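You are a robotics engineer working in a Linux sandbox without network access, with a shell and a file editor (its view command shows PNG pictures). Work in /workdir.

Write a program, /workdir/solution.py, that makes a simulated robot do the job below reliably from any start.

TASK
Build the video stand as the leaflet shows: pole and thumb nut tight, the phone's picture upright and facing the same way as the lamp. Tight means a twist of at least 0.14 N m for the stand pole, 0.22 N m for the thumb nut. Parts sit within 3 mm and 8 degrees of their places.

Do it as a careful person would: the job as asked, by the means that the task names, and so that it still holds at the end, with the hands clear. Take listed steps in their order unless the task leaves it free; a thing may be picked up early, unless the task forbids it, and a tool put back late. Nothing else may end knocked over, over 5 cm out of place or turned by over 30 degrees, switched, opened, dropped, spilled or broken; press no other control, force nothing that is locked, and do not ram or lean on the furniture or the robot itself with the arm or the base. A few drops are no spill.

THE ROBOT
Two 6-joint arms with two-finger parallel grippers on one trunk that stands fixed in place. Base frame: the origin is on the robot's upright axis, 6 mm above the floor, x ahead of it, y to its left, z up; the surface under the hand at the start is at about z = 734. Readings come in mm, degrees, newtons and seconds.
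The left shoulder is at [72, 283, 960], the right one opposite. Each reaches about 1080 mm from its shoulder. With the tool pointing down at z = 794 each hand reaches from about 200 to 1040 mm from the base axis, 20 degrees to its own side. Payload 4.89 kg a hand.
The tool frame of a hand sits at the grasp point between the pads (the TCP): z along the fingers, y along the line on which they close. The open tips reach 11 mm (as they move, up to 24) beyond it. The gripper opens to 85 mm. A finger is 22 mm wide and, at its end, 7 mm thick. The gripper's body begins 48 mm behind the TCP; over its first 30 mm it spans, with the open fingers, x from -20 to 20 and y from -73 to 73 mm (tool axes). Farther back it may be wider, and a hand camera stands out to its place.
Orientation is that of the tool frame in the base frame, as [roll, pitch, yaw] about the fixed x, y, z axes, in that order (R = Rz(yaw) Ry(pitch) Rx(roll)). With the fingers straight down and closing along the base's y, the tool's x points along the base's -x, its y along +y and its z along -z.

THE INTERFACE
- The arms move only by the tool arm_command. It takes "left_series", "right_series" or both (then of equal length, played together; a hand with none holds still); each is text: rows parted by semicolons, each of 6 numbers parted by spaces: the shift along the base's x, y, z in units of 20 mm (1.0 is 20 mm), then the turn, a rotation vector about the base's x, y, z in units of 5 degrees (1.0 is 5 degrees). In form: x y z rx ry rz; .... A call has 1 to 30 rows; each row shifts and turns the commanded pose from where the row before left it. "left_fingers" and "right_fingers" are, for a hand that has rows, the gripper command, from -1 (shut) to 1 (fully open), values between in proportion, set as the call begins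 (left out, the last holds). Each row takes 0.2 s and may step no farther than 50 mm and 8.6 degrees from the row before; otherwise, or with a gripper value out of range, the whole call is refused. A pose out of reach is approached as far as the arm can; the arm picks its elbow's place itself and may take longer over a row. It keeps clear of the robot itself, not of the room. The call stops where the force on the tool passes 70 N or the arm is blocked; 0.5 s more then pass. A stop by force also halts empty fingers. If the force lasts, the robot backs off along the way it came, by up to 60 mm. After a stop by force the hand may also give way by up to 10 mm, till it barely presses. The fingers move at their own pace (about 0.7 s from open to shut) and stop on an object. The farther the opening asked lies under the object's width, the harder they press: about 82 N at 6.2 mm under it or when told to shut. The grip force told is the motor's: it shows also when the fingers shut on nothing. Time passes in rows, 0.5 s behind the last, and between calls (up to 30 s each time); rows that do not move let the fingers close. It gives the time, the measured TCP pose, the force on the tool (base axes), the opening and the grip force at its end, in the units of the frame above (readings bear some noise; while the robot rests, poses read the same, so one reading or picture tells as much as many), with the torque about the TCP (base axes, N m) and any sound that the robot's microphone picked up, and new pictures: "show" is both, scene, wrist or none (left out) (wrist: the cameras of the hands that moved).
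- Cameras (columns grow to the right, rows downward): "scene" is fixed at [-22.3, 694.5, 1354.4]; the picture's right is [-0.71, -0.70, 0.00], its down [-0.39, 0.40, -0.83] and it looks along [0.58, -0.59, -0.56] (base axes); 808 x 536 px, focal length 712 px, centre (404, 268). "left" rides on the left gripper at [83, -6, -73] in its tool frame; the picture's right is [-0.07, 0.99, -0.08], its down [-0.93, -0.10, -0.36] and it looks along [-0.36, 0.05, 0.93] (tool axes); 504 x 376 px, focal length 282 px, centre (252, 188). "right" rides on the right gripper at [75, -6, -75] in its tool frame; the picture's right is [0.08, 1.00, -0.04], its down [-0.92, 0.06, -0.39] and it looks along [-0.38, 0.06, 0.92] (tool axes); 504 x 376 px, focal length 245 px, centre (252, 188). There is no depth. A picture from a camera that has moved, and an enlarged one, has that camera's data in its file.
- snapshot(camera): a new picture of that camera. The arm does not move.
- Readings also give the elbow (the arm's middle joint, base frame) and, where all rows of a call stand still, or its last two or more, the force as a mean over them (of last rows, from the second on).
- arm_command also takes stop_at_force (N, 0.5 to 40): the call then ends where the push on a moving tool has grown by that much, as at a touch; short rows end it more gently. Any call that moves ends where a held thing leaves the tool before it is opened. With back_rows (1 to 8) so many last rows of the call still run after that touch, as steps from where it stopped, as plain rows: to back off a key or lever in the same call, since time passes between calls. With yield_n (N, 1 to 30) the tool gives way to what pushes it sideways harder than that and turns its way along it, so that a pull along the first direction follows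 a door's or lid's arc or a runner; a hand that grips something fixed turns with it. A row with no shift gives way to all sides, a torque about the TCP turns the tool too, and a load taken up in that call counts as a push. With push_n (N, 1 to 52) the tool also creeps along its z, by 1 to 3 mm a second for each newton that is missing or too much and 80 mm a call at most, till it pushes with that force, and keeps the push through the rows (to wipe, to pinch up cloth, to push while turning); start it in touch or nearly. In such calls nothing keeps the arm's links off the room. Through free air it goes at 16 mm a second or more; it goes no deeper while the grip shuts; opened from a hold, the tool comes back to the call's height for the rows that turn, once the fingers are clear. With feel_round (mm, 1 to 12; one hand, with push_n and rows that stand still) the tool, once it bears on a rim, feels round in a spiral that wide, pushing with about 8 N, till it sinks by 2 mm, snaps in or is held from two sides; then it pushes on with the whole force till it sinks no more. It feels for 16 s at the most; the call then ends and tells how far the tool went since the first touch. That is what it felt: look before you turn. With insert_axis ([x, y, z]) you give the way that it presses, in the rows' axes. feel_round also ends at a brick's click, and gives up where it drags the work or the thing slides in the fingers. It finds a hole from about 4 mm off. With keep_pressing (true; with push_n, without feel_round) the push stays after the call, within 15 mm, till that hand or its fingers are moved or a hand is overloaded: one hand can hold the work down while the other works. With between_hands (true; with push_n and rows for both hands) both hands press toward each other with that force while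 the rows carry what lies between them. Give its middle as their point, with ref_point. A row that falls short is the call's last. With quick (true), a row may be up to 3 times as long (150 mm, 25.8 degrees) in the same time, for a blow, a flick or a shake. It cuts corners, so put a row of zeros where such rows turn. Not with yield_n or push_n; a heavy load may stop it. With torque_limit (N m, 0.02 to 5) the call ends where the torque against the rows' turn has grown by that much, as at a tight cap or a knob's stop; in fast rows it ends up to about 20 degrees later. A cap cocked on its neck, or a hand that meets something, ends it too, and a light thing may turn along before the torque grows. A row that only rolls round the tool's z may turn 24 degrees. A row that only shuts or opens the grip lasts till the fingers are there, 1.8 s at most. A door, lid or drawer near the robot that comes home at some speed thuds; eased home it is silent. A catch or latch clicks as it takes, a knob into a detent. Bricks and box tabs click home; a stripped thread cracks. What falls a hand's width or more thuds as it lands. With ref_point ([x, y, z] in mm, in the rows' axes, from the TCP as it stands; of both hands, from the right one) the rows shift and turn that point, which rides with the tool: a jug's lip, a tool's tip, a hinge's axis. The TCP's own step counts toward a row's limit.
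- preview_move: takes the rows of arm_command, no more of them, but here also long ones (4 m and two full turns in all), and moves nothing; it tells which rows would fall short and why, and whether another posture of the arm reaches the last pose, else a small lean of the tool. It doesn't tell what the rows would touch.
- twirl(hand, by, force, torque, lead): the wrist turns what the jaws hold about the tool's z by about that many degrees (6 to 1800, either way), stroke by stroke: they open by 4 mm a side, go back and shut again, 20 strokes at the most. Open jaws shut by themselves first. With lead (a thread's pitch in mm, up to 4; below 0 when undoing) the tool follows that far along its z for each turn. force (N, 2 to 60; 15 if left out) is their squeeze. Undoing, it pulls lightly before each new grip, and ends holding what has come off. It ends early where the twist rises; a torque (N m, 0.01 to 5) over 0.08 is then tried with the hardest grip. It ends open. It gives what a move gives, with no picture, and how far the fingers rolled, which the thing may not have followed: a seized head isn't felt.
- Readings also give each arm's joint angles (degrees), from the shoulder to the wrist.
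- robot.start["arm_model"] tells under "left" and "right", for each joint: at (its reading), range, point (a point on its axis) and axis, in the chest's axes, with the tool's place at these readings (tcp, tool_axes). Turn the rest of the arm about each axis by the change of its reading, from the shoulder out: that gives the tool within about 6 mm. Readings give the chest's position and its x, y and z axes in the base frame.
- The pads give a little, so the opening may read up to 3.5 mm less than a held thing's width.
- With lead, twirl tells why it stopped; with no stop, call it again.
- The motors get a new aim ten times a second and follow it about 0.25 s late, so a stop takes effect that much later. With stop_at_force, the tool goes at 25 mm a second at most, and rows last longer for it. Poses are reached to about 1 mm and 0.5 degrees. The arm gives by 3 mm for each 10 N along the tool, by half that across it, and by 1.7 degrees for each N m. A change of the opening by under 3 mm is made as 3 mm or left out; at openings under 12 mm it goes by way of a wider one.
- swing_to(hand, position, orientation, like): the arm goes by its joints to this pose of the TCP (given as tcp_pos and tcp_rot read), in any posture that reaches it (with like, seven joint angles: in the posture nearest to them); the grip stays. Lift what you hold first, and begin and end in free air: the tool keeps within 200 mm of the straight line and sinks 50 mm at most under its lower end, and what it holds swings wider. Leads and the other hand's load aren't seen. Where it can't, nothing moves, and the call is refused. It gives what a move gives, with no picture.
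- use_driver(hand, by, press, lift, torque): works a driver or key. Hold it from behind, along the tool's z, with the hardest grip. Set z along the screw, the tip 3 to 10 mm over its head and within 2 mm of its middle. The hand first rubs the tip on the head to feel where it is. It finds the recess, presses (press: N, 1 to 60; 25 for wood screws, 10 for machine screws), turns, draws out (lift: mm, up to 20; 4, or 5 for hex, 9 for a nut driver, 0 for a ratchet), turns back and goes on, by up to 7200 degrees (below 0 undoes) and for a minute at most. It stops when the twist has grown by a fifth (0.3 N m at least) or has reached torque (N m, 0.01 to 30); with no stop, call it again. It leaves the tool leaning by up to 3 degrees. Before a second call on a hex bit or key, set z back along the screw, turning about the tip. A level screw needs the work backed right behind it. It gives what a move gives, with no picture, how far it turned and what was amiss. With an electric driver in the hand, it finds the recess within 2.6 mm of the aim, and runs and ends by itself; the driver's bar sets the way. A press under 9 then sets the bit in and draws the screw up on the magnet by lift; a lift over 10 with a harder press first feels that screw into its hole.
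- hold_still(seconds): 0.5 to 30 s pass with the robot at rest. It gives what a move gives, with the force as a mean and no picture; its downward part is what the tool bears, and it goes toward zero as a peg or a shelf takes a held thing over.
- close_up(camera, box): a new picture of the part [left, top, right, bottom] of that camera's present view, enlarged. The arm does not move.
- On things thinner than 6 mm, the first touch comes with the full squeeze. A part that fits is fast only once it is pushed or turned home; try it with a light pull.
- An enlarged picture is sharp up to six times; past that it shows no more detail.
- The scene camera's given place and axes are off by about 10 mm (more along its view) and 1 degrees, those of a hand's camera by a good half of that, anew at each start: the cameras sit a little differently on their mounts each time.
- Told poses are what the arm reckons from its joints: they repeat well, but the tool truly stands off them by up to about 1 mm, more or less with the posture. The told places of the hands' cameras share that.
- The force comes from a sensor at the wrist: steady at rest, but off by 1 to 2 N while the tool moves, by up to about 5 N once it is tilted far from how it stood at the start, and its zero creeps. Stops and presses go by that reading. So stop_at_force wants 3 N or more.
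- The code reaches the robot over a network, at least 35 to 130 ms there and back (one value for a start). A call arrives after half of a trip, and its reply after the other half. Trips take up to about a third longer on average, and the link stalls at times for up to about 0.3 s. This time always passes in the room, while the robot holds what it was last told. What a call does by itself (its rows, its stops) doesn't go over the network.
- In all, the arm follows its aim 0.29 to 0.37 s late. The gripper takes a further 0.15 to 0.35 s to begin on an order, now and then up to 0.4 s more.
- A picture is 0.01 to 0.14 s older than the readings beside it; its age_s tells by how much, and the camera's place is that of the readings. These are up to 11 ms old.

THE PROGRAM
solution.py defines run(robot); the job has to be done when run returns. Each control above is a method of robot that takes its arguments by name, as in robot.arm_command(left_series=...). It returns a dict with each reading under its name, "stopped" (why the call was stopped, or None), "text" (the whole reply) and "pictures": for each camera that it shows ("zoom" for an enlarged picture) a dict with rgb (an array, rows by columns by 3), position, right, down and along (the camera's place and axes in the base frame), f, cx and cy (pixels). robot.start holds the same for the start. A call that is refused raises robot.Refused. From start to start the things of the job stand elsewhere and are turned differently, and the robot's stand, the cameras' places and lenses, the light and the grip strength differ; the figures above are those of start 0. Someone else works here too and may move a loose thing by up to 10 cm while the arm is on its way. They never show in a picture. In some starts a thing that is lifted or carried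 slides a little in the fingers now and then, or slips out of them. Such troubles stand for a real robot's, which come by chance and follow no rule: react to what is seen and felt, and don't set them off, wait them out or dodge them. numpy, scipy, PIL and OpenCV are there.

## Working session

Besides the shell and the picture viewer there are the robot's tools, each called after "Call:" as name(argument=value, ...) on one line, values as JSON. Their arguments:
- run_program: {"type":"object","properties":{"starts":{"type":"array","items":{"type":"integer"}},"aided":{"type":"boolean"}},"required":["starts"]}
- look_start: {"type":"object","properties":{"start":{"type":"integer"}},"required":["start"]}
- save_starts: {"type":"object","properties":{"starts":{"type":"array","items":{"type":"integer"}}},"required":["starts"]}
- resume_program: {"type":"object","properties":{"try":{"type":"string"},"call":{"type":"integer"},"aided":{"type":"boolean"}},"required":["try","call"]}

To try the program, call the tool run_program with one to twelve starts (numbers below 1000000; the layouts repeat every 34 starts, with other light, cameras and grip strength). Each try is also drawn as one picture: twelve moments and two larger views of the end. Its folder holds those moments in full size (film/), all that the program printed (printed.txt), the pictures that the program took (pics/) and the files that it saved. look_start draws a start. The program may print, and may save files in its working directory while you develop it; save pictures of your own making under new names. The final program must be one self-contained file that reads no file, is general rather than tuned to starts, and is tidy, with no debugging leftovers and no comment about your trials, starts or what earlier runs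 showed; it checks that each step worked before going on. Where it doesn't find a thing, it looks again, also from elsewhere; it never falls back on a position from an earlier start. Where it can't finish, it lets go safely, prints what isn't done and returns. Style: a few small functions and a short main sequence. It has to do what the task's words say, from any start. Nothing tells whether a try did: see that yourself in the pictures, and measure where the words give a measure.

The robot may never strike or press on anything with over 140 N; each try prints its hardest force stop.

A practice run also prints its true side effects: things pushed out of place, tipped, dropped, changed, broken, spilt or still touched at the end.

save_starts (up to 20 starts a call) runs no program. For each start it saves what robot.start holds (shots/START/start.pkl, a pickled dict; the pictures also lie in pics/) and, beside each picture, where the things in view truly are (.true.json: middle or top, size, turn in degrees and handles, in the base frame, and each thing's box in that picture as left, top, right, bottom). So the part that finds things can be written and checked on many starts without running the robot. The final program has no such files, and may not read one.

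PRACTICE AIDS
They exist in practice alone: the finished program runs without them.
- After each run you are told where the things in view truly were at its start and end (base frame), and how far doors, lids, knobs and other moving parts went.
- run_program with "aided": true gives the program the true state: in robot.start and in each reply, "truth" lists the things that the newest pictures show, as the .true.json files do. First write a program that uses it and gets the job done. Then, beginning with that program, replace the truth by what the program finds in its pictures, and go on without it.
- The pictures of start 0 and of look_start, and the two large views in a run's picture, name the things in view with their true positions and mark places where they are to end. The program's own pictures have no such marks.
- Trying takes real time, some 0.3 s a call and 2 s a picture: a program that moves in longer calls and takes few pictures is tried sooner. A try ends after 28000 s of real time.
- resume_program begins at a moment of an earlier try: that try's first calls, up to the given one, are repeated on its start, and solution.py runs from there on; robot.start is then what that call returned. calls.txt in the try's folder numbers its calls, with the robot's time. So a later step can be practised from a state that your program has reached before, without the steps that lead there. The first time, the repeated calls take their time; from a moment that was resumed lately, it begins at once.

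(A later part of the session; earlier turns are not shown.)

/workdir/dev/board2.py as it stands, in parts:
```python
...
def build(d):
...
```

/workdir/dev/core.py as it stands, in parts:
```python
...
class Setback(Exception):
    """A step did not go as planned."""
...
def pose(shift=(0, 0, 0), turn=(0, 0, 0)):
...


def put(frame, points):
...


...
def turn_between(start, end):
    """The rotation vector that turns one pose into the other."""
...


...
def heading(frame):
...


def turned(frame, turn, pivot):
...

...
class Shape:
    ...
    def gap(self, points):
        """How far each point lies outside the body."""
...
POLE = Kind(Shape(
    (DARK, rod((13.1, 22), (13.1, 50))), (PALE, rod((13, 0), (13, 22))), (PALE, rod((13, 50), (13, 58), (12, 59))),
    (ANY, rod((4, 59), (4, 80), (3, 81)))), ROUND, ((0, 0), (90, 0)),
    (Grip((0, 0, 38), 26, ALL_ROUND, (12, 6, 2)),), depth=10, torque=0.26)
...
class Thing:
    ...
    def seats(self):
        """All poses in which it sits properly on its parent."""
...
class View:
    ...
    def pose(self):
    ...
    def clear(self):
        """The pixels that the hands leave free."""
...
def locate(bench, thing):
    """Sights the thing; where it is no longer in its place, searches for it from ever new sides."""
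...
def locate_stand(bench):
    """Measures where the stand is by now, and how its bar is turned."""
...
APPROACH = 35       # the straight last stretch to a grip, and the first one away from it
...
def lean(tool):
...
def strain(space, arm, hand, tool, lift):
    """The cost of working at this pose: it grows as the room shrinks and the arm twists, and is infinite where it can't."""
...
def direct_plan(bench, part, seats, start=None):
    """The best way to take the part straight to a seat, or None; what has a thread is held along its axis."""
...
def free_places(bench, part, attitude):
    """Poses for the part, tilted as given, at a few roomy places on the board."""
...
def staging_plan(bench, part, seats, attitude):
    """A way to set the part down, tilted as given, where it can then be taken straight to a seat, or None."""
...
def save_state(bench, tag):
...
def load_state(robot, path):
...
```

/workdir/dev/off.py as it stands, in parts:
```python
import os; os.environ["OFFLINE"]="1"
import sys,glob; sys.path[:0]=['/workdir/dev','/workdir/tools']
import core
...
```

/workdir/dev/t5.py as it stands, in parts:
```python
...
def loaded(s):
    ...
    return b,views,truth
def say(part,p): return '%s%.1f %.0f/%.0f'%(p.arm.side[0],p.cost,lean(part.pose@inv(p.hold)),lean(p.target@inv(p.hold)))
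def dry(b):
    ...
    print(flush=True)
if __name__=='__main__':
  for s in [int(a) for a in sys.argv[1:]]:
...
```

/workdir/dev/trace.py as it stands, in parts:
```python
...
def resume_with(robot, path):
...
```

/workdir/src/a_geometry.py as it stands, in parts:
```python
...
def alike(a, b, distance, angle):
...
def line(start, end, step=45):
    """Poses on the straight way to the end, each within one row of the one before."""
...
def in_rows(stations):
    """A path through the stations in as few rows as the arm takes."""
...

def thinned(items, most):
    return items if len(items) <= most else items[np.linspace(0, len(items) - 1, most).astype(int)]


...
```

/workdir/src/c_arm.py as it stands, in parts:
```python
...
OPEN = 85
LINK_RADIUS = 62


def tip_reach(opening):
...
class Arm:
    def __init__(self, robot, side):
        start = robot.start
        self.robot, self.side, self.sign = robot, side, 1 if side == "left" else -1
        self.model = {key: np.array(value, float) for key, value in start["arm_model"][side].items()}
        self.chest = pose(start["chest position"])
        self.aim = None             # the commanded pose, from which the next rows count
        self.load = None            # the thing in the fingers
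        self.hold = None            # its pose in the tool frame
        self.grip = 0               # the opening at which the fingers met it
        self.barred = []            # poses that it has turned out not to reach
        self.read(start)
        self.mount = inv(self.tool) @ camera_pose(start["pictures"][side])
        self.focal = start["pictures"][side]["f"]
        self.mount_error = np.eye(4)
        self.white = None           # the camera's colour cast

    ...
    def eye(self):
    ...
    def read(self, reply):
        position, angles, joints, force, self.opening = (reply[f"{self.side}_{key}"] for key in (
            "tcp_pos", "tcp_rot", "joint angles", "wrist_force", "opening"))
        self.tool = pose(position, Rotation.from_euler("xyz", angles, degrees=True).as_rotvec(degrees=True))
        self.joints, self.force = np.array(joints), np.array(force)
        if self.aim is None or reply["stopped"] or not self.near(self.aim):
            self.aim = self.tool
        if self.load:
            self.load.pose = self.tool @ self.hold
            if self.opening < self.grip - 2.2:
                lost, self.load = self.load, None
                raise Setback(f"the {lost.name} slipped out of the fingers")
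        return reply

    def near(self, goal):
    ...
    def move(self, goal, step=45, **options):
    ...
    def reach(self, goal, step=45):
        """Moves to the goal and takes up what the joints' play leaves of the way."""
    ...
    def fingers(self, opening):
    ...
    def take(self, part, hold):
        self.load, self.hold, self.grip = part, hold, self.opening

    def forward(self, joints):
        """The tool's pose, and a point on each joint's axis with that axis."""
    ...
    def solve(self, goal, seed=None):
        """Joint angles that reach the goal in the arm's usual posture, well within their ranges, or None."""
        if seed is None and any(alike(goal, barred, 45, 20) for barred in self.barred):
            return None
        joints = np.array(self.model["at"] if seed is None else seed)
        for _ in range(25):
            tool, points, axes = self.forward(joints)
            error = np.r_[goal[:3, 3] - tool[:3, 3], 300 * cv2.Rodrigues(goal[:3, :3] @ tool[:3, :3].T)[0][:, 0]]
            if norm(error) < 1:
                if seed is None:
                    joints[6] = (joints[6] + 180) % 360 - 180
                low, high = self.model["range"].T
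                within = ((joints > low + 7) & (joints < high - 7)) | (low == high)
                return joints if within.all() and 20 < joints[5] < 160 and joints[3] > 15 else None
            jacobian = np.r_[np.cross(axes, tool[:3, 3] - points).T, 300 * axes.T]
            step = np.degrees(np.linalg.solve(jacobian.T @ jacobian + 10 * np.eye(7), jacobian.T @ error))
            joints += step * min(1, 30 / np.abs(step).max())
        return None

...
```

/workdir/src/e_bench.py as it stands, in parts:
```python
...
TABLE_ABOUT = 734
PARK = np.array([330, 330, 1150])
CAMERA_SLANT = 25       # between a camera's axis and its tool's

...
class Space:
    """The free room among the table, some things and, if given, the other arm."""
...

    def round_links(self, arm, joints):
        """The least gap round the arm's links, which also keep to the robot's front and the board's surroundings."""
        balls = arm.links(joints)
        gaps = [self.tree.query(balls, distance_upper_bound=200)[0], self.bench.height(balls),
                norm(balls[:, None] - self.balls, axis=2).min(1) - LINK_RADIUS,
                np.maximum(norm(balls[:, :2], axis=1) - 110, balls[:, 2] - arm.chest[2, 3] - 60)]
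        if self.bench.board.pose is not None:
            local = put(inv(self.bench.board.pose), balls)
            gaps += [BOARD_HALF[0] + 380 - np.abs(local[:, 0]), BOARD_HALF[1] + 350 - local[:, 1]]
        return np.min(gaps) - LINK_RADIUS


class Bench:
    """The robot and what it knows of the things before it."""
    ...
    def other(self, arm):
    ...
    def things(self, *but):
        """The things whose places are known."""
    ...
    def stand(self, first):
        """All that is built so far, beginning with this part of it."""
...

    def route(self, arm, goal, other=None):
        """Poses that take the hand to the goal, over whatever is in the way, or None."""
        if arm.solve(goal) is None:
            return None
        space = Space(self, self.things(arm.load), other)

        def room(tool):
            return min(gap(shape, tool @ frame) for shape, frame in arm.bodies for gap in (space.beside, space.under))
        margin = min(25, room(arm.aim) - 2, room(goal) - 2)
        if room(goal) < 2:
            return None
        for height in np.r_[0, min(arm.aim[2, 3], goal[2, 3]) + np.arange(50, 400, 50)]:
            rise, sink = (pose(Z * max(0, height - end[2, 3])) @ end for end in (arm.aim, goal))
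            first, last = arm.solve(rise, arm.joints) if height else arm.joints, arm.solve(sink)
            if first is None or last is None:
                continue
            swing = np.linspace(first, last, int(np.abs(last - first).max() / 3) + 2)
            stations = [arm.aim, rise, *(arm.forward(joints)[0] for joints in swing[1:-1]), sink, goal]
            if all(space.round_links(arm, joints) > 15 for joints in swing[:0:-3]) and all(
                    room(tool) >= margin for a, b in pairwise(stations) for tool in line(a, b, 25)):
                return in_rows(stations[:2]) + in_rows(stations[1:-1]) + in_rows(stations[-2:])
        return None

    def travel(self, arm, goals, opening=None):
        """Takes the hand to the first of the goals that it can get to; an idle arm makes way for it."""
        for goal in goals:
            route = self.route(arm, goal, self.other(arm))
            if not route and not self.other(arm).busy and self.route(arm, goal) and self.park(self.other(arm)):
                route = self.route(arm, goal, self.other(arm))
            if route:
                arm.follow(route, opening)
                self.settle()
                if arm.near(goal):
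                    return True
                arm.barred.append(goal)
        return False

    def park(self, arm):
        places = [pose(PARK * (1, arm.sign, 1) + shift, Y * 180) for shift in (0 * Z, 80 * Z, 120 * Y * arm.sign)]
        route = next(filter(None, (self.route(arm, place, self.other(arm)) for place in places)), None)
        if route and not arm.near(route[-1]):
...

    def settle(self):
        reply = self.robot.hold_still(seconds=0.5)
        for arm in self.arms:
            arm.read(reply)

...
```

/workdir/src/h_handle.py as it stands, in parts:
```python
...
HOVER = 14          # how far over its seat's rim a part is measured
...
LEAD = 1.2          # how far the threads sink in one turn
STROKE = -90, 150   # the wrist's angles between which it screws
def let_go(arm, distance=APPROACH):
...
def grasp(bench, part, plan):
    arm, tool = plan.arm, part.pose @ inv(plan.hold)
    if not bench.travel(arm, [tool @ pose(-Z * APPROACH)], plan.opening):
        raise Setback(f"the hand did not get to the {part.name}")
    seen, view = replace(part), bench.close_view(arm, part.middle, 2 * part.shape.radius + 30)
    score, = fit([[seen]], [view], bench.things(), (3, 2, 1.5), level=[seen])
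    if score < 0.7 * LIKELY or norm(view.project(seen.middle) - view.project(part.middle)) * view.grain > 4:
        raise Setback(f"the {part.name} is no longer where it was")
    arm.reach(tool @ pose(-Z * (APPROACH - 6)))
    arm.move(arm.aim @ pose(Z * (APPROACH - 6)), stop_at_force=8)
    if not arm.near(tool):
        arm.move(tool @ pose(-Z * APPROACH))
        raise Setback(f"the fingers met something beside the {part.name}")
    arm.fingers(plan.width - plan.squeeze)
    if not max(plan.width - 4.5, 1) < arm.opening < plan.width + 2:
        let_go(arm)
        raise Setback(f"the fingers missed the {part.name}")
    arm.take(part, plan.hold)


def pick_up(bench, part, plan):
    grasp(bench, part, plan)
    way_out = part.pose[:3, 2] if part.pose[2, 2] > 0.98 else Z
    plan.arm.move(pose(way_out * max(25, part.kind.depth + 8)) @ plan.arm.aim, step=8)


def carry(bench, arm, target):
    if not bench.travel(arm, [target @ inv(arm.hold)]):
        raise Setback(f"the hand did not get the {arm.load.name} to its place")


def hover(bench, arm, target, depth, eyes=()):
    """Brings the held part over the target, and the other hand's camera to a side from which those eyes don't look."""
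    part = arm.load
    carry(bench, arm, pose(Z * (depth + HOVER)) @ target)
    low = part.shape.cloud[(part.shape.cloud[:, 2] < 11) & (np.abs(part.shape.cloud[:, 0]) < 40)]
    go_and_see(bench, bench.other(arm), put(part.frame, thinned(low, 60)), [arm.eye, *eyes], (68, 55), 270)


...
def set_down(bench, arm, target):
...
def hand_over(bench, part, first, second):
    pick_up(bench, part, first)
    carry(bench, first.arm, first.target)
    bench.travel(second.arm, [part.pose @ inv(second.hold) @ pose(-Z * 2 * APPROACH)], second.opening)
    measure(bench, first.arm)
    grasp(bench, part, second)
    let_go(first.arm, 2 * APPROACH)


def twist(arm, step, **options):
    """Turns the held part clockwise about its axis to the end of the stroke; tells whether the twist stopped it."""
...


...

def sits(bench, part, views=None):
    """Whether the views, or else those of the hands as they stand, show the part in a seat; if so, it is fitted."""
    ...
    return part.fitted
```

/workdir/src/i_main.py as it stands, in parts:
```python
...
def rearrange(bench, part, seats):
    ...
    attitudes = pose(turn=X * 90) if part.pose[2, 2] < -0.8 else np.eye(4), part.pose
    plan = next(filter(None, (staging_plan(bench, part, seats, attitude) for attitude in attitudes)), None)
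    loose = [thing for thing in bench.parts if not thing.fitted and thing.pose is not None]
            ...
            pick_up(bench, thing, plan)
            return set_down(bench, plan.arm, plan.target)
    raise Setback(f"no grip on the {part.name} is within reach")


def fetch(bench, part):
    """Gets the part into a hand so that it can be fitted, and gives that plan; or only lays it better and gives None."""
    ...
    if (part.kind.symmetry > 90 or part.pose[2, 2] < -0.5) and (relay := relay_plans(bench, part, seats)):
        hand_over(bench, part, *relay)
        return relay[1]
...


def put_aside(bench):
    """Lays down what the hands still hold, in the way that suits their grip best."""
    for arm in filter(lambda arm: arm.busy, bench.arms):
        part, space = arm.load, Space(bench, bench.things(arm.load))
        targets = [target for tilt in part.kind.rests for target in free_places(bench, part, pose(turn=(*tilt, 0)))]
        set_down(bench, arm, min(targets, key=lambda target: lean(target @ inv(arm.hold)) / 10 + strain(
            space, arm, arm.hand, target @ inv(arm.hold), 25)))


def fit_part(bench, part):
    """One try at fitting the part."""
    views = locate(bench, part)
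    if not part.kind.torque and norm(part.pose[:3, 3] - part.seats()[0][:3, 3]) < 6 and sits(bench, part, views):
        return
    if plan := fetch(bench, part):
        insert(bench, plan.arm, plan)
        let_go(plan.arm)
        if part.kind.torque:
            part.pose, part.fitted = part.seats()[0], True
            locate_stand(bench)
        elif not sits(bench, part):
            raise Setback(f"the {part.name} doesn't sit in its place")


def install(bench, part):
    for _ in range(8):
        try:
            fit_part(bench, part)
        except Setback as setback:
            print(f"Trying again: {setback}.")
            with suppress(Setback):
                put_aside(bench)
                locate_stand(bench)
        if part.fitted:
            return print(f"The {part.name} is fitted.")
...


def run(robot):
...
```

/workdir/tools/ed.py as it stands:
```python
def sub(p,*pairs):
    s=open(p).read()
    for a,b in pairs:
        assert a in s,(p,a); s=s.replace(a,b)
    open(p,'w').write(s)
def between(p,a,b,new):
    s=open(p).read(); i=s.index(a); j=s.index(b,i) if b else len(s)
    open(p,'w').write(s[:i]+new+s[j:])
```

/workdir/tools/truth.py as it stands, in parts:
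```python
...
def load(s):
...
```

Call:
resume_program(try="018_start3", call=281)

```text
start 3: the program ran to its end; ended at 448 s after 14 calls; force stops 0; side effects: none; picture: runs/019_start3/film.png
truly, at the start (base frame, mm): stand foot middle [705.0, -80.0, 768.0], turned 133.0 degrees; cross bar middle [562.0, -86.0, 760.0], turned -70.0 degrees; riser middle [487.0, 146.0, 774.0], turned 135.0 degrees; riser middle [766.0, -214.0, 774.0], turned -35.0 degrees; phone cradle middle [684.0, 120.0, 770.0], turned 146.0 degrees; demo phone middle [765.0, -321.0, 786.0], turned 96.0 degrees; video lamp middle [726.0, 301.0, 761.0], turned -155.0 degrees; amber diffuser middle [557.0, -277.0, 783.0], turned -84.0 degrees; lamp battery middle [799.0, -328.0, 783.0], turned 87.0 degrees; microphone holder middle [706.0, -188.0, 772.0], turned -45.0 degrees; microphone middle [713.0, -496.0, 775.0], turned -56.0 degrees; windscreen middle [656.0, -427.0, 772.0]; stand pole middle [447.0, 95.0, 759.0], turned -60.0 degrees; thumb nut middle [779.0, -167.0, 762.0], turned -15.0 degrees; beige work board middle [648.0, -99.0, 755.0], turned -84.0 degrees
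truly, at the end (base frame, mm): stand foot middle [653.0, 42.0, 768.0], turned -82.0 degrees; cross bar middle [559.0, -87.0, 760.0], turned -68.0 degrees; riser middle [487.0, 146.0, 774.0], turned 135.0 degrees; riser middle [766.0, -214.0, 774.0], turned -35.0 degrees; phone cradle middle [684.0, 120.0, 770.0], turned 146.0 degrees; demo phone middle [765.0, -321.0, 786.0], turned 96.0 degrees; video lamp middle [726.0, 301.0, 761.0], turned -155.0 degrees; amber diffuser middle [557.0, -277.0, 783.0], turned -84.0 degrees; microphone holder middle [706.0, -188.0, 772.0], turned -45.0 degrees; microphone middle [713.0, -496.0, 775.0], turned -56.0 degrees; windscreen middle [656.0, -427.0, 772.0]; stand pole middle [653.0, 42.0, 818.0], turned -108.0 degrees; thumb nut middle [779.0, -167.0, 762.0], turned -15.0 degrees; beige work board middle [648.0, -100.0, 755.0], turned -84.0 degrees
[  288|   1|c57] left [  49.    61.1    0.   105.1  225.   150.6 -152. ] [524.4   3.5 808.2] [ 0.9  0.3 -0.3] [0.2 0.1 1. ] [298.9, 135.1, 1164.9]
[  288|   1|c57] [[60.0, 420.0, 960.0], [-44.0, 329.0, 960.0], [-44.0, 329.0, 960.0], [299.0, 135.0, 1165.0], [360.0, 64.0, 785.0], [264.0, -19.0, 785.0], [392.0, -33.0, 845.0]]
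[  288|   1|c57] right [  7.7  18.    0.   85.7 104.   91.9  72. ] [ 651.3 -213.3 1030.6] [ 0. -0. -1.] [-0.4  0.9 -0. ] [189.1, -396.0, 1364.1]
[  288|   1|c57] [[60.0, -420.0, 960.0], [42.0, -283.0, 960.0], [42.0, -283.0, 960.0], [189.0, -396.0, 1364.0], [567.0, -344.0, 1272.0], [550.0, -219.0, 1272.0], [650.0, -208.0, 1172.0]]
[  293|   1|c59]    < arm_command [] stops so far: 1
[  294|   1|c60]    < arm_command [] stops so far: 1
[  294|   1|c61]    < hold_still ['seconds'] stops so far: 1
[  298|   1|c66]    < arm_command [] stops so far: 1
[  299|   1|c67]    < hold_still ['seconds'] stops so far: 1
```

```bash
cd /workdir
python - <<'EOF'
import sys; sys.path.insert(0,'/workdir/tools')
from ed import *
sub('src/e_bench.py',("""        if arm.solve(goal) is None:
            return None
        space = Space(self, self.things(arm.load), other)
""","""        end = arm.solve(goal)
        if end is None:
            return None
        space = Space(self, self.things(arm.load), other)
"""),("        if room(goal) < 2:\n","        if room(goal) < 2 or space.round_links(arm, end) < 15:\n"),
("(pose(Z * max(0, height - end[2, 3])) @ end for end in (arm.aim, goal))","(pose(Z * max(0, height - tool[2, 3])) @ tool for tool in (arm.aim, goal))"))
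sub('src/c_arm.py',
("position, angles, joints, force, self.opening = ","position, angles, joints, self.force, self.moment, self.opening = "),
('"wrist_force", "opening"','"wrist_force", "moment", "opening"'),
("self.joints, self.force = np.array(joints), np.array(force)","self.joints = np.array(joints)"),
("if self.opening < self.grip - 2.2:","if self.opening < max(self.grip - 3.7, 0.4 * self.grip):"),
("        self.grip = 0               # the opening at which the fingers met it\n","        self.grip = 0               # the opening at which the fingers met it\n        self.source = None          # its pose at that time\n"),
("self.load, self.hold, self.grip = part, hold, self.opening\n","""self.load, self.hold, self.grip, self.source = part, hold, self.opening, part.pose

    def ease(self):
        \"\"\"Takes off what is left of a downward push.\"\"\"
        self.move(pose(Z * GIVE * self.force[2]) @ self.aim)
        self.aim = self.tool
"""),
("LINK_RADIUS = 62\n","LINK_RADIUS = 62\nGIVE = 0.3      # how far the arm gives for each newton along the tool\n"))
between('src/h_handle.py','def twist','def sits','''def twist(arm, **options):
    """Turns the held part clockwise about its axis for one stroke; tells whether the twist rose and stopped it."""
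    start, axle = arm.aim, arm.load.pose[:3, 3]
    angles = np.arange(8, max(STROKE[1] - arm.roll, 10), 8)[:30]
    return arm.follow([pose(-Z * LEAD * angle / 360) @ turned(start, -Z * angle, axle) for angle in angles],
                      torque_limit=0.1, **options)


def tighten(arm, torque):
    """Turns on bit by bit, pressing so that the foot stays put; tells whether the twist has reached the torque."""
    slack, felt = arm.moment[2], 0
    for _ in range(25):
        arm.follow([arm.aim @ pose(turn=Z * 2)] * 2, push_n=22)
        felt = arm.moment[2] - slack
        if felt > torque:
            break
    arm.ease()
    return felt > torque


def take_new_grip(arm, plan, seat):
    part, arm.load = arm.load, None
    arm.fingers(plan.opening)
    arm.follow([arm.aim @ pose(turn=Z * angle) for angle in np.linspace(0, STROKE[0] - arm.roll, 13)])
    part.pose = pose((*seat[:2, 3], max((arm.aim @ arm.hold)[2, 3], seat[2, 3])), Z * heading(arm.aim @ plan.hold))
    arm.reach(part.pose @ inv(plan.hold))
    arm.fingers(0)
    arm.take(part, plan.hold)


def screw_tight(bench, arm, plan, seat):
    """Starts the held part on its thread, runs it down, tightens it and lets go."""
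    part = arm.load
    bench.park(bench.other(arm))
    twist(arm, push_n=6)
    arm.ease()
    for _ in range(14):
        take_new_grip(arm, plan, seat)
        if twist(arm):
            take_new_grip(arm, plan, seat)
            if tighten(arm, part.kind.torque):
                part.pose, part.fitted = part.seats()[0], True
                break
    let_go(arm)


def insert(bench, arm, plan):
    """Puts the held part into its seat, or onto its thread, and gives that seat.

    Where the part lands on the rim, it is measured again and tried a little to the sides.
    """
    part, depth = arm.load, arm.load.kind.depth * arm.load.size
    on_parent = inv(part.parent.pose) @ plan.target
    for nudge in 0 * X, 0 * X, 1.3 * X, -1.3 * X, 1.3 * Y, -1.3 * Y:
        hover(bench, arm, part.parent.pose @ on_parent, depth)
        measure(bench, arm, bench.stand(part.parent))
        seat = part.parent.pose @ on_parent @ pose(nudge)
        short = lower(arm, seat, depth)
        if short < (depth - 1 if part.kind.torque else 2.5):
            return seat
        arm.move(pose(Z * (depth + HOVER - short)) @ arm.aim, step=8)
    raise Setback(f"the {part.name} did not go in")


''')
between('src/i_main.py','def put_aside','def install','''def put_aside(bench):
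    """Lays down what the hands still hold, upright or as it lay."""
    for arm in filter(lambda arm: arm.busy, bench.arms):
        part, space = arm.load, Space(bench, bench.things(arm.load))
        targets = free_places(bench, part, np.eye(4)) + free_places(bench, part, arm.source)
        set_down(bench, arm, min(targets, key=lambda target: lean(target @ inv(arm.hold)) / 10 + strain(
            space, arm, arm.hand, target @ inv(arm.hold), 25)))


def fit_part(bench, part):
    """One try at fitting the part, from wherever it is."""
    put_aside(bench)
    views = locate(bench, part)
    seat = part.seats()[0]
    over_seat = norm((part.pose - seat)[:3, 3] * (1, 1, 0.4)) < 4 and part.pose[2, 2] > 0.98
    if over_seat and part.kind.torque and (plan := direct_plan(bench, part, part.seats())):
        grasp(bench, part, plan)
    elif over_seat and sits(bench, part, views):
        return
    elif plan := fetch(bench, part):
        seat = insert(bench, plan.arm, plan)
    else:
        return
    if part.kind.torque:
        screw_tight(bench, plan.arm, plan, seat)
        locate_stand(bench)
    else:
        let_go(plan.arm)
        sits(bench, part)
    if not part.fitted:
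        raise Setback(f"the {part.name} is not fast in its place")


''')
EOF
./build.sh; cat > dev/fake.py <<'EOF'
"""Kinematic dry run: perfect vision, perfect arm."""
from off import *
import traceback
OUT=[]
def say(*a): OUT.append(' '.join(map(str,a)))
def follow(self,poses,opening=None,**o):
    if opening is not None: self.opening=max(opening,getattr(self,'stop',0))
    for p in poses:
        j=self.solve(p,self.joints)
        if j is None:
            j=self.solve(p)
            if j is None: FAULT[0]+=1; continue
        self.joints=j
    self.aim=self.tool=poses[-1]; ROWS[0]+=len(poses)+2.5
    if self.load: self.load.pose=self.tool@self.hold
ROWS=[0]; FAULT=[0]
Arm.follow=follow; Bench.settle=lambda s:None
Bench.close_view=lambda s,arm,t,span:NS(eye=arm.eye,project=lambda p:np.zeros(2),grain=1,agreement=lambda t,*a:-abs(turn_between(t.pose,s.parts[2].pose)[2]))
core.fit=lambda groups,views,*a,**k:[.6*bool(views)]*len(groups); core.phone_marks=lambda *a:0
_g=core.grasp
def grasp(b,part,plan):
    say('%s%.1f %.0f/%.0f'%(plan.arm.side[0],plan.cost,lean(part.pose@inv(plan.hold)),lean(plan.target@inv(plan.hold)))+('' if part is CUR[0] else '('+part.name[-5:]+')'))
    plan.arm.stop=plan.width; _g(b,part,plan)
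core.grasp=grasp
def lower(arm,target,depth): arm.move(target@inv(arm.hold)); return 0
core.lower=lower
def screw(b,arm,plan,seat): arm.load.fitted=True; b.park(b.other(arm)) or say('NOPARK'); core.let_go(arm)
core.screw_tight=screw
def wrap(name,tag):
    f=getattr(core,name)
    def g(*a,**k): say(tag); return f(*a,**k)
    setattr(core,name,g)
wrap('set_down','DOWN'); wrap('hand_over','RELAY')
_cv=core.close_views
def close_views(b,t):
    v=_cv(b,t)
    if len(v)<2: say('VIEWS%d'%len(v))
    return v
core.close_views=close_views
_m=core.measure
def measure(b,arm,*g):
    o=b.other(arm); p=put(inv(o.tool@o.mount),arm.load.pose[:3,3])
    if p[2]>420 or norm(p[:2])>.6*p[2]: say('NOWATCH')
    return _m(b,arm,*g)
core.measure=measure
core.print=lambda *a:say('!!',*a) if not a[0].startswith('The') else None
core.sweep=lambda *a:[]; core.search=lambda *a:None
CUR=[None]
def one(b,part):
    CUR[0]=part; OUT.clear(); t0=time.time()
    try: core.install(b,part)
    except Setback as e: say('FAIL',e)
    except Exception: say('CRASH',traceback.format_exc())
    if not part.fitted:
        for a in b.arms: a.load=None
        part.pose=part.seats()[0]; part.fitted=True
    if time.time()-t0>8: say('%.0fs'%(time.time()-t0))
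    return list(OUT)
def layout(s):
    f=f'/workdir/dev/rec/state{s}.pkl'
    if not os.path.exists(f):
        import subprocess; subprocess.run([sys.executable,'-c',f"from t5 import *;b=loaded({s})[0];save_state(b,'tmp{s}');os.rename('state_tmp{s}.pkl','{f}')"])
    return load_state(NS(),f)
def brief(part,o): return part.name[-6:]+' '+' '.join(o)[:420]+'; ' if len(o)>(3 if part.kind is POLE else 1) or float(o[0][1:].split()[0])>12 else ''
if __name__=='__main__':
    for s in sys.argv[1:]:
        b=layout(s); ROWS[0]=FAULT[0]=0; print(s,end=': ')
        for part in b.parts[1:]:
            if part.pose is not None: print(brief(part,one(b,part)),end='')
        print('| faults',FAULT[0],flush=True)
EOF
cat > dev/par.sh <<'EOF'
#!/bin/bash
# par.sh script args... : splits the args over two processes
cd /workdir/dev; export OMP_NUM_THREADS=1 OPENBLAS_NUM_THREADS=1; s=$1; shift; a=(); b=(); i=0
for x in "$@"; do if (( i++ % 2 )); then b+=($x); else a+=($x); fi; done
python $s "${a[@]}" > /tmp/a.txt 2>&1 & python $s "${b[@]}" > /tmp/b.txt 2>&1; wait; cat /tmp/a.txt /tmp/b.txt
EOF
chmod +x dev/par.sh; time dev/par.sh fake.py 0 1 2 3 4 8 9 10 16 21 24 33
```

```text
[    2|   3|c0] STATE tmp0
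0: d pole r9.1 45/45 !! Trying again: the hand did not get to the stand pole. r9.1 45/45 !! Trying again: the hand did not get to the stand pole. r9.1 45/45 !! Trying again: the hand did not get to the stand pole. r9.1 45/45 !! Trying again: the hand did not get to the stand pole. r9.1 45/45 !! Trying again: the hand did not get to the stand pole. r9.1 45/45 !! Trying again: the hand did not get to the stand pole. r9.1 45/45 !; mb nut r3.6 0/0 !! Trying again: the hand did not get to the thumb nut. r3.6 0/0 !! Trying again: the hand did not get to the thumb nut. r3.6 0/0 !! Trying again: the hand did not get to the thumb nut. r3.6 0/0 !! Trying again: the hand did not get to the thumb nut. r3.6 0/0 !! Trying again: the hand did not get to the thumb nut. r3.6 0/0 !! Trying again: the hand did not get to the thumb nut. r3.6 0/0 !! Trying again: the ; o lamp RELAY l17.9 3/45 NOWATCH r2.1 45/0 !! Trying again: the hand did not get to the video lamp. DOWN l6.9 48/45; | faults 0
[    2|   2|c0] STATE tmp2
2:  riser l1.5 0/0 DOWN l7.8 45/45; o lamp l1.5 19/19 DOWN RELAY r1.9 4/67 l0.7 68/0; | faults 0
[    2|   2|c0] STATE tmp4
4:  riser l1.8 0/0 DOWN l8.2 45/45;  riser r1.9 0/0 !! Trying again: the hand did not get to the microphone's riser. r1.9 0/0 !! Trying again: the hand did not get to the microphone's riser. r1.9 0/0 !! Trying again: the hand did not get to the microphone's riser. r1.9 0/0 !! Trying again: the hand did not get to the microphone's riser. r1.9 0/0 !! Trying again: the hand did not get to the microphone's riser. r1.9 0/0 !! Trying again: the hand did not get to ; | faults 0
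[    2|   2|c0] STATE tmp9
9: d pole l17.4 33/60 DOWN l0.2 0/0; | faults 0
[    2|   3|c0] STATE tmp16
16: cradle RELAY l1.7 0/45 NOWATCH r4.1 45/0 !! Trying again: the hand did not get to the phone cradle. DOWN RELAY l2.0 0/45 NOWATCH r3.6 45/0 !! Trying again: the hand did not get to the phone cradle. DOWN RELAY l2.0 0/45 NOWATCH r3.6 45/0 !! Trying again: the hand did not get to the phone cradle. DOWN RELAY l2.0 0/45 NOWATCH r3.6 45/0 !! Trying again: the hand did not get to the phone cradle. DOWN RELAY l2.0 0/45 NOWATCH r3.6; | faults 0
[    2|   2|c0] STATE tmp24
24: holder r9.4 30/60 DOWN r1.3 0/0; | faults 0
[    2|   3|c0] STATE tmp1
1: ffuser r2.9 3/0 DOWN l2.7 0/0; | faults 0
[    2|   2|c0] STATE tmp3
3: o lamp RELAY l0.2 3/45 r0.9 45/0; | faults 0
[    2|   2|c0] STATE tmp8
8: d pole l0.1 0/0 DOWN l9.9 33/60 DOWN l0.5 0/0; mb nut l4.2 14/15 DOWN l2.2 0/0 12s; | faults 0
[    3|   3|c0] STATE tmp10
10: | faults 0
[    2|   3|c0] STATE tmp21
21: cradle RELAY r11.7 38/45 !! Trying again: the hand did not get the phone cradle to its place. DOWN DOWN !! Trying again: the hand did not get the phone cradle to its place. DOWN DOWN !! Trying again: the hand did not get the phone cradle to its place. DOWN DOWN !! Trying again: the hand did not get the phone cradle to its place. DOWN DOWN !! Trying again: the hand did not get the phone cradle to its place. DOWN DOWN !! Tryi; | faults 0
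[    2|   3|c0] STATE tmp33
33: | faults 0
real	3m34.423s
user	5m42.360s
sys	0m4.125s
```

```bash
cd /workdir && cat > dev/t6.py <<'EOF'
from fake import *
_t=Bench.travel
def travel(self,arm,goals,opening=None):
    r=_t(self,arm,goals,opening)
    if not r and isinstance(goals,list):
        g=goals[0]; o=self.other(arm); j=arm.solve(g)
        print('\nFAIL',CUR[0].name,arm.side,'from',arm.aim[:3,3],arm.joints,'to',g[:3,3],j,'other',o.tool[:3,3])
        for oo in (None,o):
            sp=Space(self,self.things(arm.load),oo)
            print('   links',j is not None and sp.round_links(arm,j),sp.round_links(arm,arm.joints),'room',[[round(gap(sh,t@f)) for sh,f in arm.bodies for gap in (sp.beside,sp.under)] for t in (arm.aim,g)],[arm.solve(pose(Z*h)@g) is not None for h in (50,100,200)],[arm.solve(pose(Z*h)@arm.aim,arm.joints) is not None for h in (50,100,200)])
        raise KeyError
    return r
Bench.travel=travel
for s in sys.argv[1:]:
    b=layout(s)
    for part in b.parts[1:9]: one(b,part)
EOF
dev/par.sh t6.py 0 4 16 21
```

```text
FAIL stand pole right from [ 596.8 -168.3  998.3] [ 12.1  14.7   0.   94.8 109.5  90.   12.1] to [274.6 142.2 785.6] [ 69.4  46.8   0.   81.5  97.6 124.6 -43.7] other [ 330.  330. 1150.]
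   links 52.50040119694222 112.98976401870402 room [[99, 241], [22, 37]] [True, True, True] [True, True, True]
   links -30.747411035922852 112.98976401870402 room [[99, 241], [-14, 37]] [True, True, True] [True, True, True]

FAIL thumb nut right from [491.4 -22.4 965.9] [ 14.4   9.2   0.  126.  159.9  53.6 -52.4] to [313.9 318.5 814.5] [ 61.1  49.2   0.   68.4 117.6  90.   17.7] other [ 330.  330. 1150.]
   links 40.98345751855811 111.7406183296369 room [[99, 201], [41, 57]] [True, True, True] [True, True, True]
   links 24.387394683662592 111.7406183296369 room [[99, 201], [15, 57]] [True, True, True] [True, True, True]

FAIL video lamp right from [477.5 -86.8 985.2] [ 14.5  -0.2   0.  136.9 175.5  69.8 -23.3] to [ 500.1  -79.2 1131.7] [  4.5  -3.9   0.  107.1 107.6  45.2   6.4] other [ 500.     1.7 1074.5]
   links 113.41521730506867 115.26026293371035 room [[34, 220], [99, 341]] [True, True, True] [True, True, True]
   links 113.41521730506867 115.26026293371035 room [[34, 220], [99, 341]] [True, True, True] [True, True, True]

FAIL phone cradle right from [417.5 -63.2 917.8] [ 29.6   8.5   0.  115.7 124.2  90.   59.4] to [ 480.2  -68.6 1128.6] [  6.2  -5.8   0.  109.6 109.9  45.3   8.7] other [ 529.8    9.3 1076.9]
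   links 114.04039845264623 39.97037643780389 room [[7, 136], [99, 337]] [True, True, True] [True, True, True]
   links 114.04039845264623 39.97037643780389 room [[7, 136], [24, 337]] [True, True, True] [True, True, True]

FAIL microphone's riser right from [492.6  38.7 968.3] [ 30.5  15.    0.  123.2 180.3  80.2 -10.7] to [304.9 342.3 843.1] [ 62.5  50.1   0.   62.  112.1  90.  -34.9] other [ 330.  330. 1150.]
   links 40.06128859605212 103.68673703803847 room [[99, 189], [33, 72]] [True, True, True] [True, True, True]
   links 2.3580052139779752 103.68673703803847 room [[99, 189], [-8, 72]] [True, True, True] [True, True, True]

FAIL phone cradle right from [621.7 -24.  808.3] [ 15.   49.5   0.   69.2  88.8  64.7 -67.1] to [ 457.1  -17.6 1084.9] [ 13.2  -2.7   0.  115.3 125.6  46.5  18.4] other [552.7 -30.8 873.3]
   links 114.94819811355558 33.362209318393695 room [[20, 29, 20, 25], [99, 294, 99, 278]] [True, True, True] [True, True, True]
   links 50.769232728239146 33.362209318393695 room [[8, 29, 20, 25], [-76, 294, -57, 278]] [True, True, True] [True, True, True]
```

```bash
cd /workdir && python - <<'EOF'
import sys; sys.path.insert(0,'/workdir/tools')
from ed import *
sub('src/e_bench.py',("PARK = np.array([330, 330, 1150])\n","PARKS = (330, 340, 1180), (330, 390, 1340), (640, 400, 1220)\nDETOURS = (0, 0), (0, 50), (60, 0), (0, 110), (130, 0), (0, 190), (70, 140), (0, 280), (180, 180)     # back and up\n"))
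between('src/e_bench.py','    def route(','    def settle(','''    def route(self, arm, goal, other=None):
        """Poses that take the hand to the goal, round whatever is in the way, or None."""
        end = arm.solve(goal)
        if end is None:
            return None
        space = Space(self, self.things(arm.load), other)
        ends = [(tool, space.round_hand(arm, tool)) for tool in (arm.aim, goal)]
        if ends[1][1] < 2 or space.round_links(arm, end) < 15:
            return None

        def free(stations):
            return all(space.round_hand(arm, tool) >= min(25, *(
                room - 2 + max(0, norm((tool - at)[:3, 3]) - 80) / 5 for at, room in ends))
                for a, b in pairwise(stations) for tool in line(a, b, 25))

        def ways_out(tool, joints):
            outs = [pose(Z * up) @ tool @ pose(-Z * back) for back, up in DETOURS]
            return [(rank, out, arm.solve(out, joints) if rank else joints) for rank, out in enumerate(outs) if free([tool, out])]
        for (_, rise, first), (_, sink, last) in sorted(product(ways_out(arm.aim, arm.joints), ways_out(goal, end)),
                                                        key=lambda pair: pair[0][0] + pair[1][0]):
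            if first is not None and last is not None:
                swing = np.linspace(first, last, int(np.abs(last - first).max() / 3) + 2)
                stations = [rise, *(arm.forward(joints)[0] for joints in swing[1:-1]), sink]
                if all(space.round_links(arm, joints) > 15 for joints in swing[:0:-3]) and free(stations):
                    return line(arm.aim, rise) + in_rows(stations) + line(sink, goal)
        return None

    def travel(self, arm, goals, opening=None):
        """Takes the hand to the first of the goals that it can get to; an idle arm makes way for it."""
        other = self.other(arm)
        for goal in goals:
            route = self.route(arm, goal, other)
            if not route and not other.busy and self.route(arm, goal):
                route = first_of(self.park(other, [place]) and self.route(arm, goal, other) for place in PARKS)
            if route:
                arm.follow(route, opening)
                self.settle()
                if arm.near(goal):
                    return True
                arm.barred.append(goal)
        return False

    def go(self, arm, goal, opening=None):
        if not self.travel(arm, [goal], opening):
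            arm.barred.append(goal)
            raise Setback(f"the {arm.side} hand found no way to its goal")

    def park(self, arm, places=PARKS):
        route = first_of(self.route(arm, pose(np.multiply(place, (1, arm.sign, 1)), Y * 180), self.other(arm)) for place in places)
        if route and not arm.near(route[-1]):
            arm.follow(route + route[-1:])
        return bool(route)

''')
sub('src/e_bench.py',("    def round_links(self","""    def round_hand(self, arm, tool):
        return min(gap(shape, tool @ frame) for shape, frame in arm.bodies for gap in (self.beside, self.under))

    def round_links(self"""))
sub('src/a_geometry.py',("def thinned(","def first_of(results):\n    return next(filter(None, results), None)\n\n\ndef thinned("))
sub('src/c_arm.py',("alike(goal, barred, 45, 20)","alike(goal, barred, 60, 12)"))
sub('src/h_handle.py',("""    if not bench.travel(arm, [tool @ pose(-Z * APPROACH)], plan.opening):
        raise Setback(f"the hand did not get to the {part.name}")
""","""    bench.go(arm, tool @ pose(-Z * APPROACH), plan.opening)
"""),
("""def carry(bench, arm, target):
    if not bench.travel(arm, [target @ inv(arm.hold)]):
        raise Setback(f"the hand did not get the {arm.load.name} to its place")


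""",""),
("carry(bench, arm, pose(Z * (depth + HOVER)) @ target)","bench.go(arm, pose(Z * (depth + HOVER)) @ target @ inv(arm.hold))"),
("carry(bench, first.arm, first.target)\n    bench.travel(second.arm, [part.pose @ inv(second.hold) @ pose(-Z * 2 * APPROACH)], second.opening)",
 "bench.go(first.arm, first.target @ inv(first.hold))\n    bench.go(second.arm, part.pose @ inv(second.hold) @ pose(-Z * 2 * APPROACH), second.opening)"),
("def pick_up(bench, part, plan):\n","def pick_up(bench, part, plan):\n    bench.park(bench.other(plan.arm))\n"))
sub('src/i_main.py',("plan = next(filter(None, (staging_plan(bench, part, seats, attitude) for attitude in attitudes)), None)","plan = first_of(staging_plan(bench, part, seats, attitude) for attitude in attitudes)"),
("def install(bench, part):\n","def install(bench, part):\n    for arm in bench.arms:\n        arm.barred.clear()\n"))
EOF
./build.sh; time dev/par.sh fake.py 0 1 2 3 4 8 9 10 16 21 24 33
```

```text
0: d pole r9.1 45/45 !! Trying again: the right hand found no way to its goal. r9.2 60/30 !! Trying again: the right hand found no way to its goal. r9.7 45/45 !! Trying again: the right hand found no way to its goal. r10.8 30/60 DOWN l0.2 0/0 16s; o lamp RELAY l17.9 3/45 r2.1 45/0; | faults 0
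2:  riser l1.5 0/0 DOWN l7.8 45/45; o lamp l1.5 19/19 DOWN RELAY r1.9 4/67 l0.7 68/0; | faults 0
4:  riser l1.8 0/0 DOWN l8.2 45/45; | faults 0
9: d pole l17.4 33/60 DOWN l0.2 0/0; | faults 0
16: cradle RELAY l1.7 0/45 r4.1 45/0 9s; | faults 5
24: holder r9.4 30/60 DOWN r1.3 0/0 9s; | faults 0
1: ffuser r2.9 3/0 DOWN l2.7 0/0; | faults 0
3: o lamp RELAY l0.2 3/45 r0.9 45/0; | faults 0
8: d pole l0.1 0/0 DOWN l9.9 33/60 DOWN l0.5 0/0 10s; mb nut l4.2 14/15 DOWN l2.2 0/0 15s; | faults 0
10: | faults 0
21: cradle RELAY r11.7 38/45 l4.1 45/0; | faults 0
33: | faults 0
real	3m20.750s
user	5m49.075s
sys	0m0.524s
```

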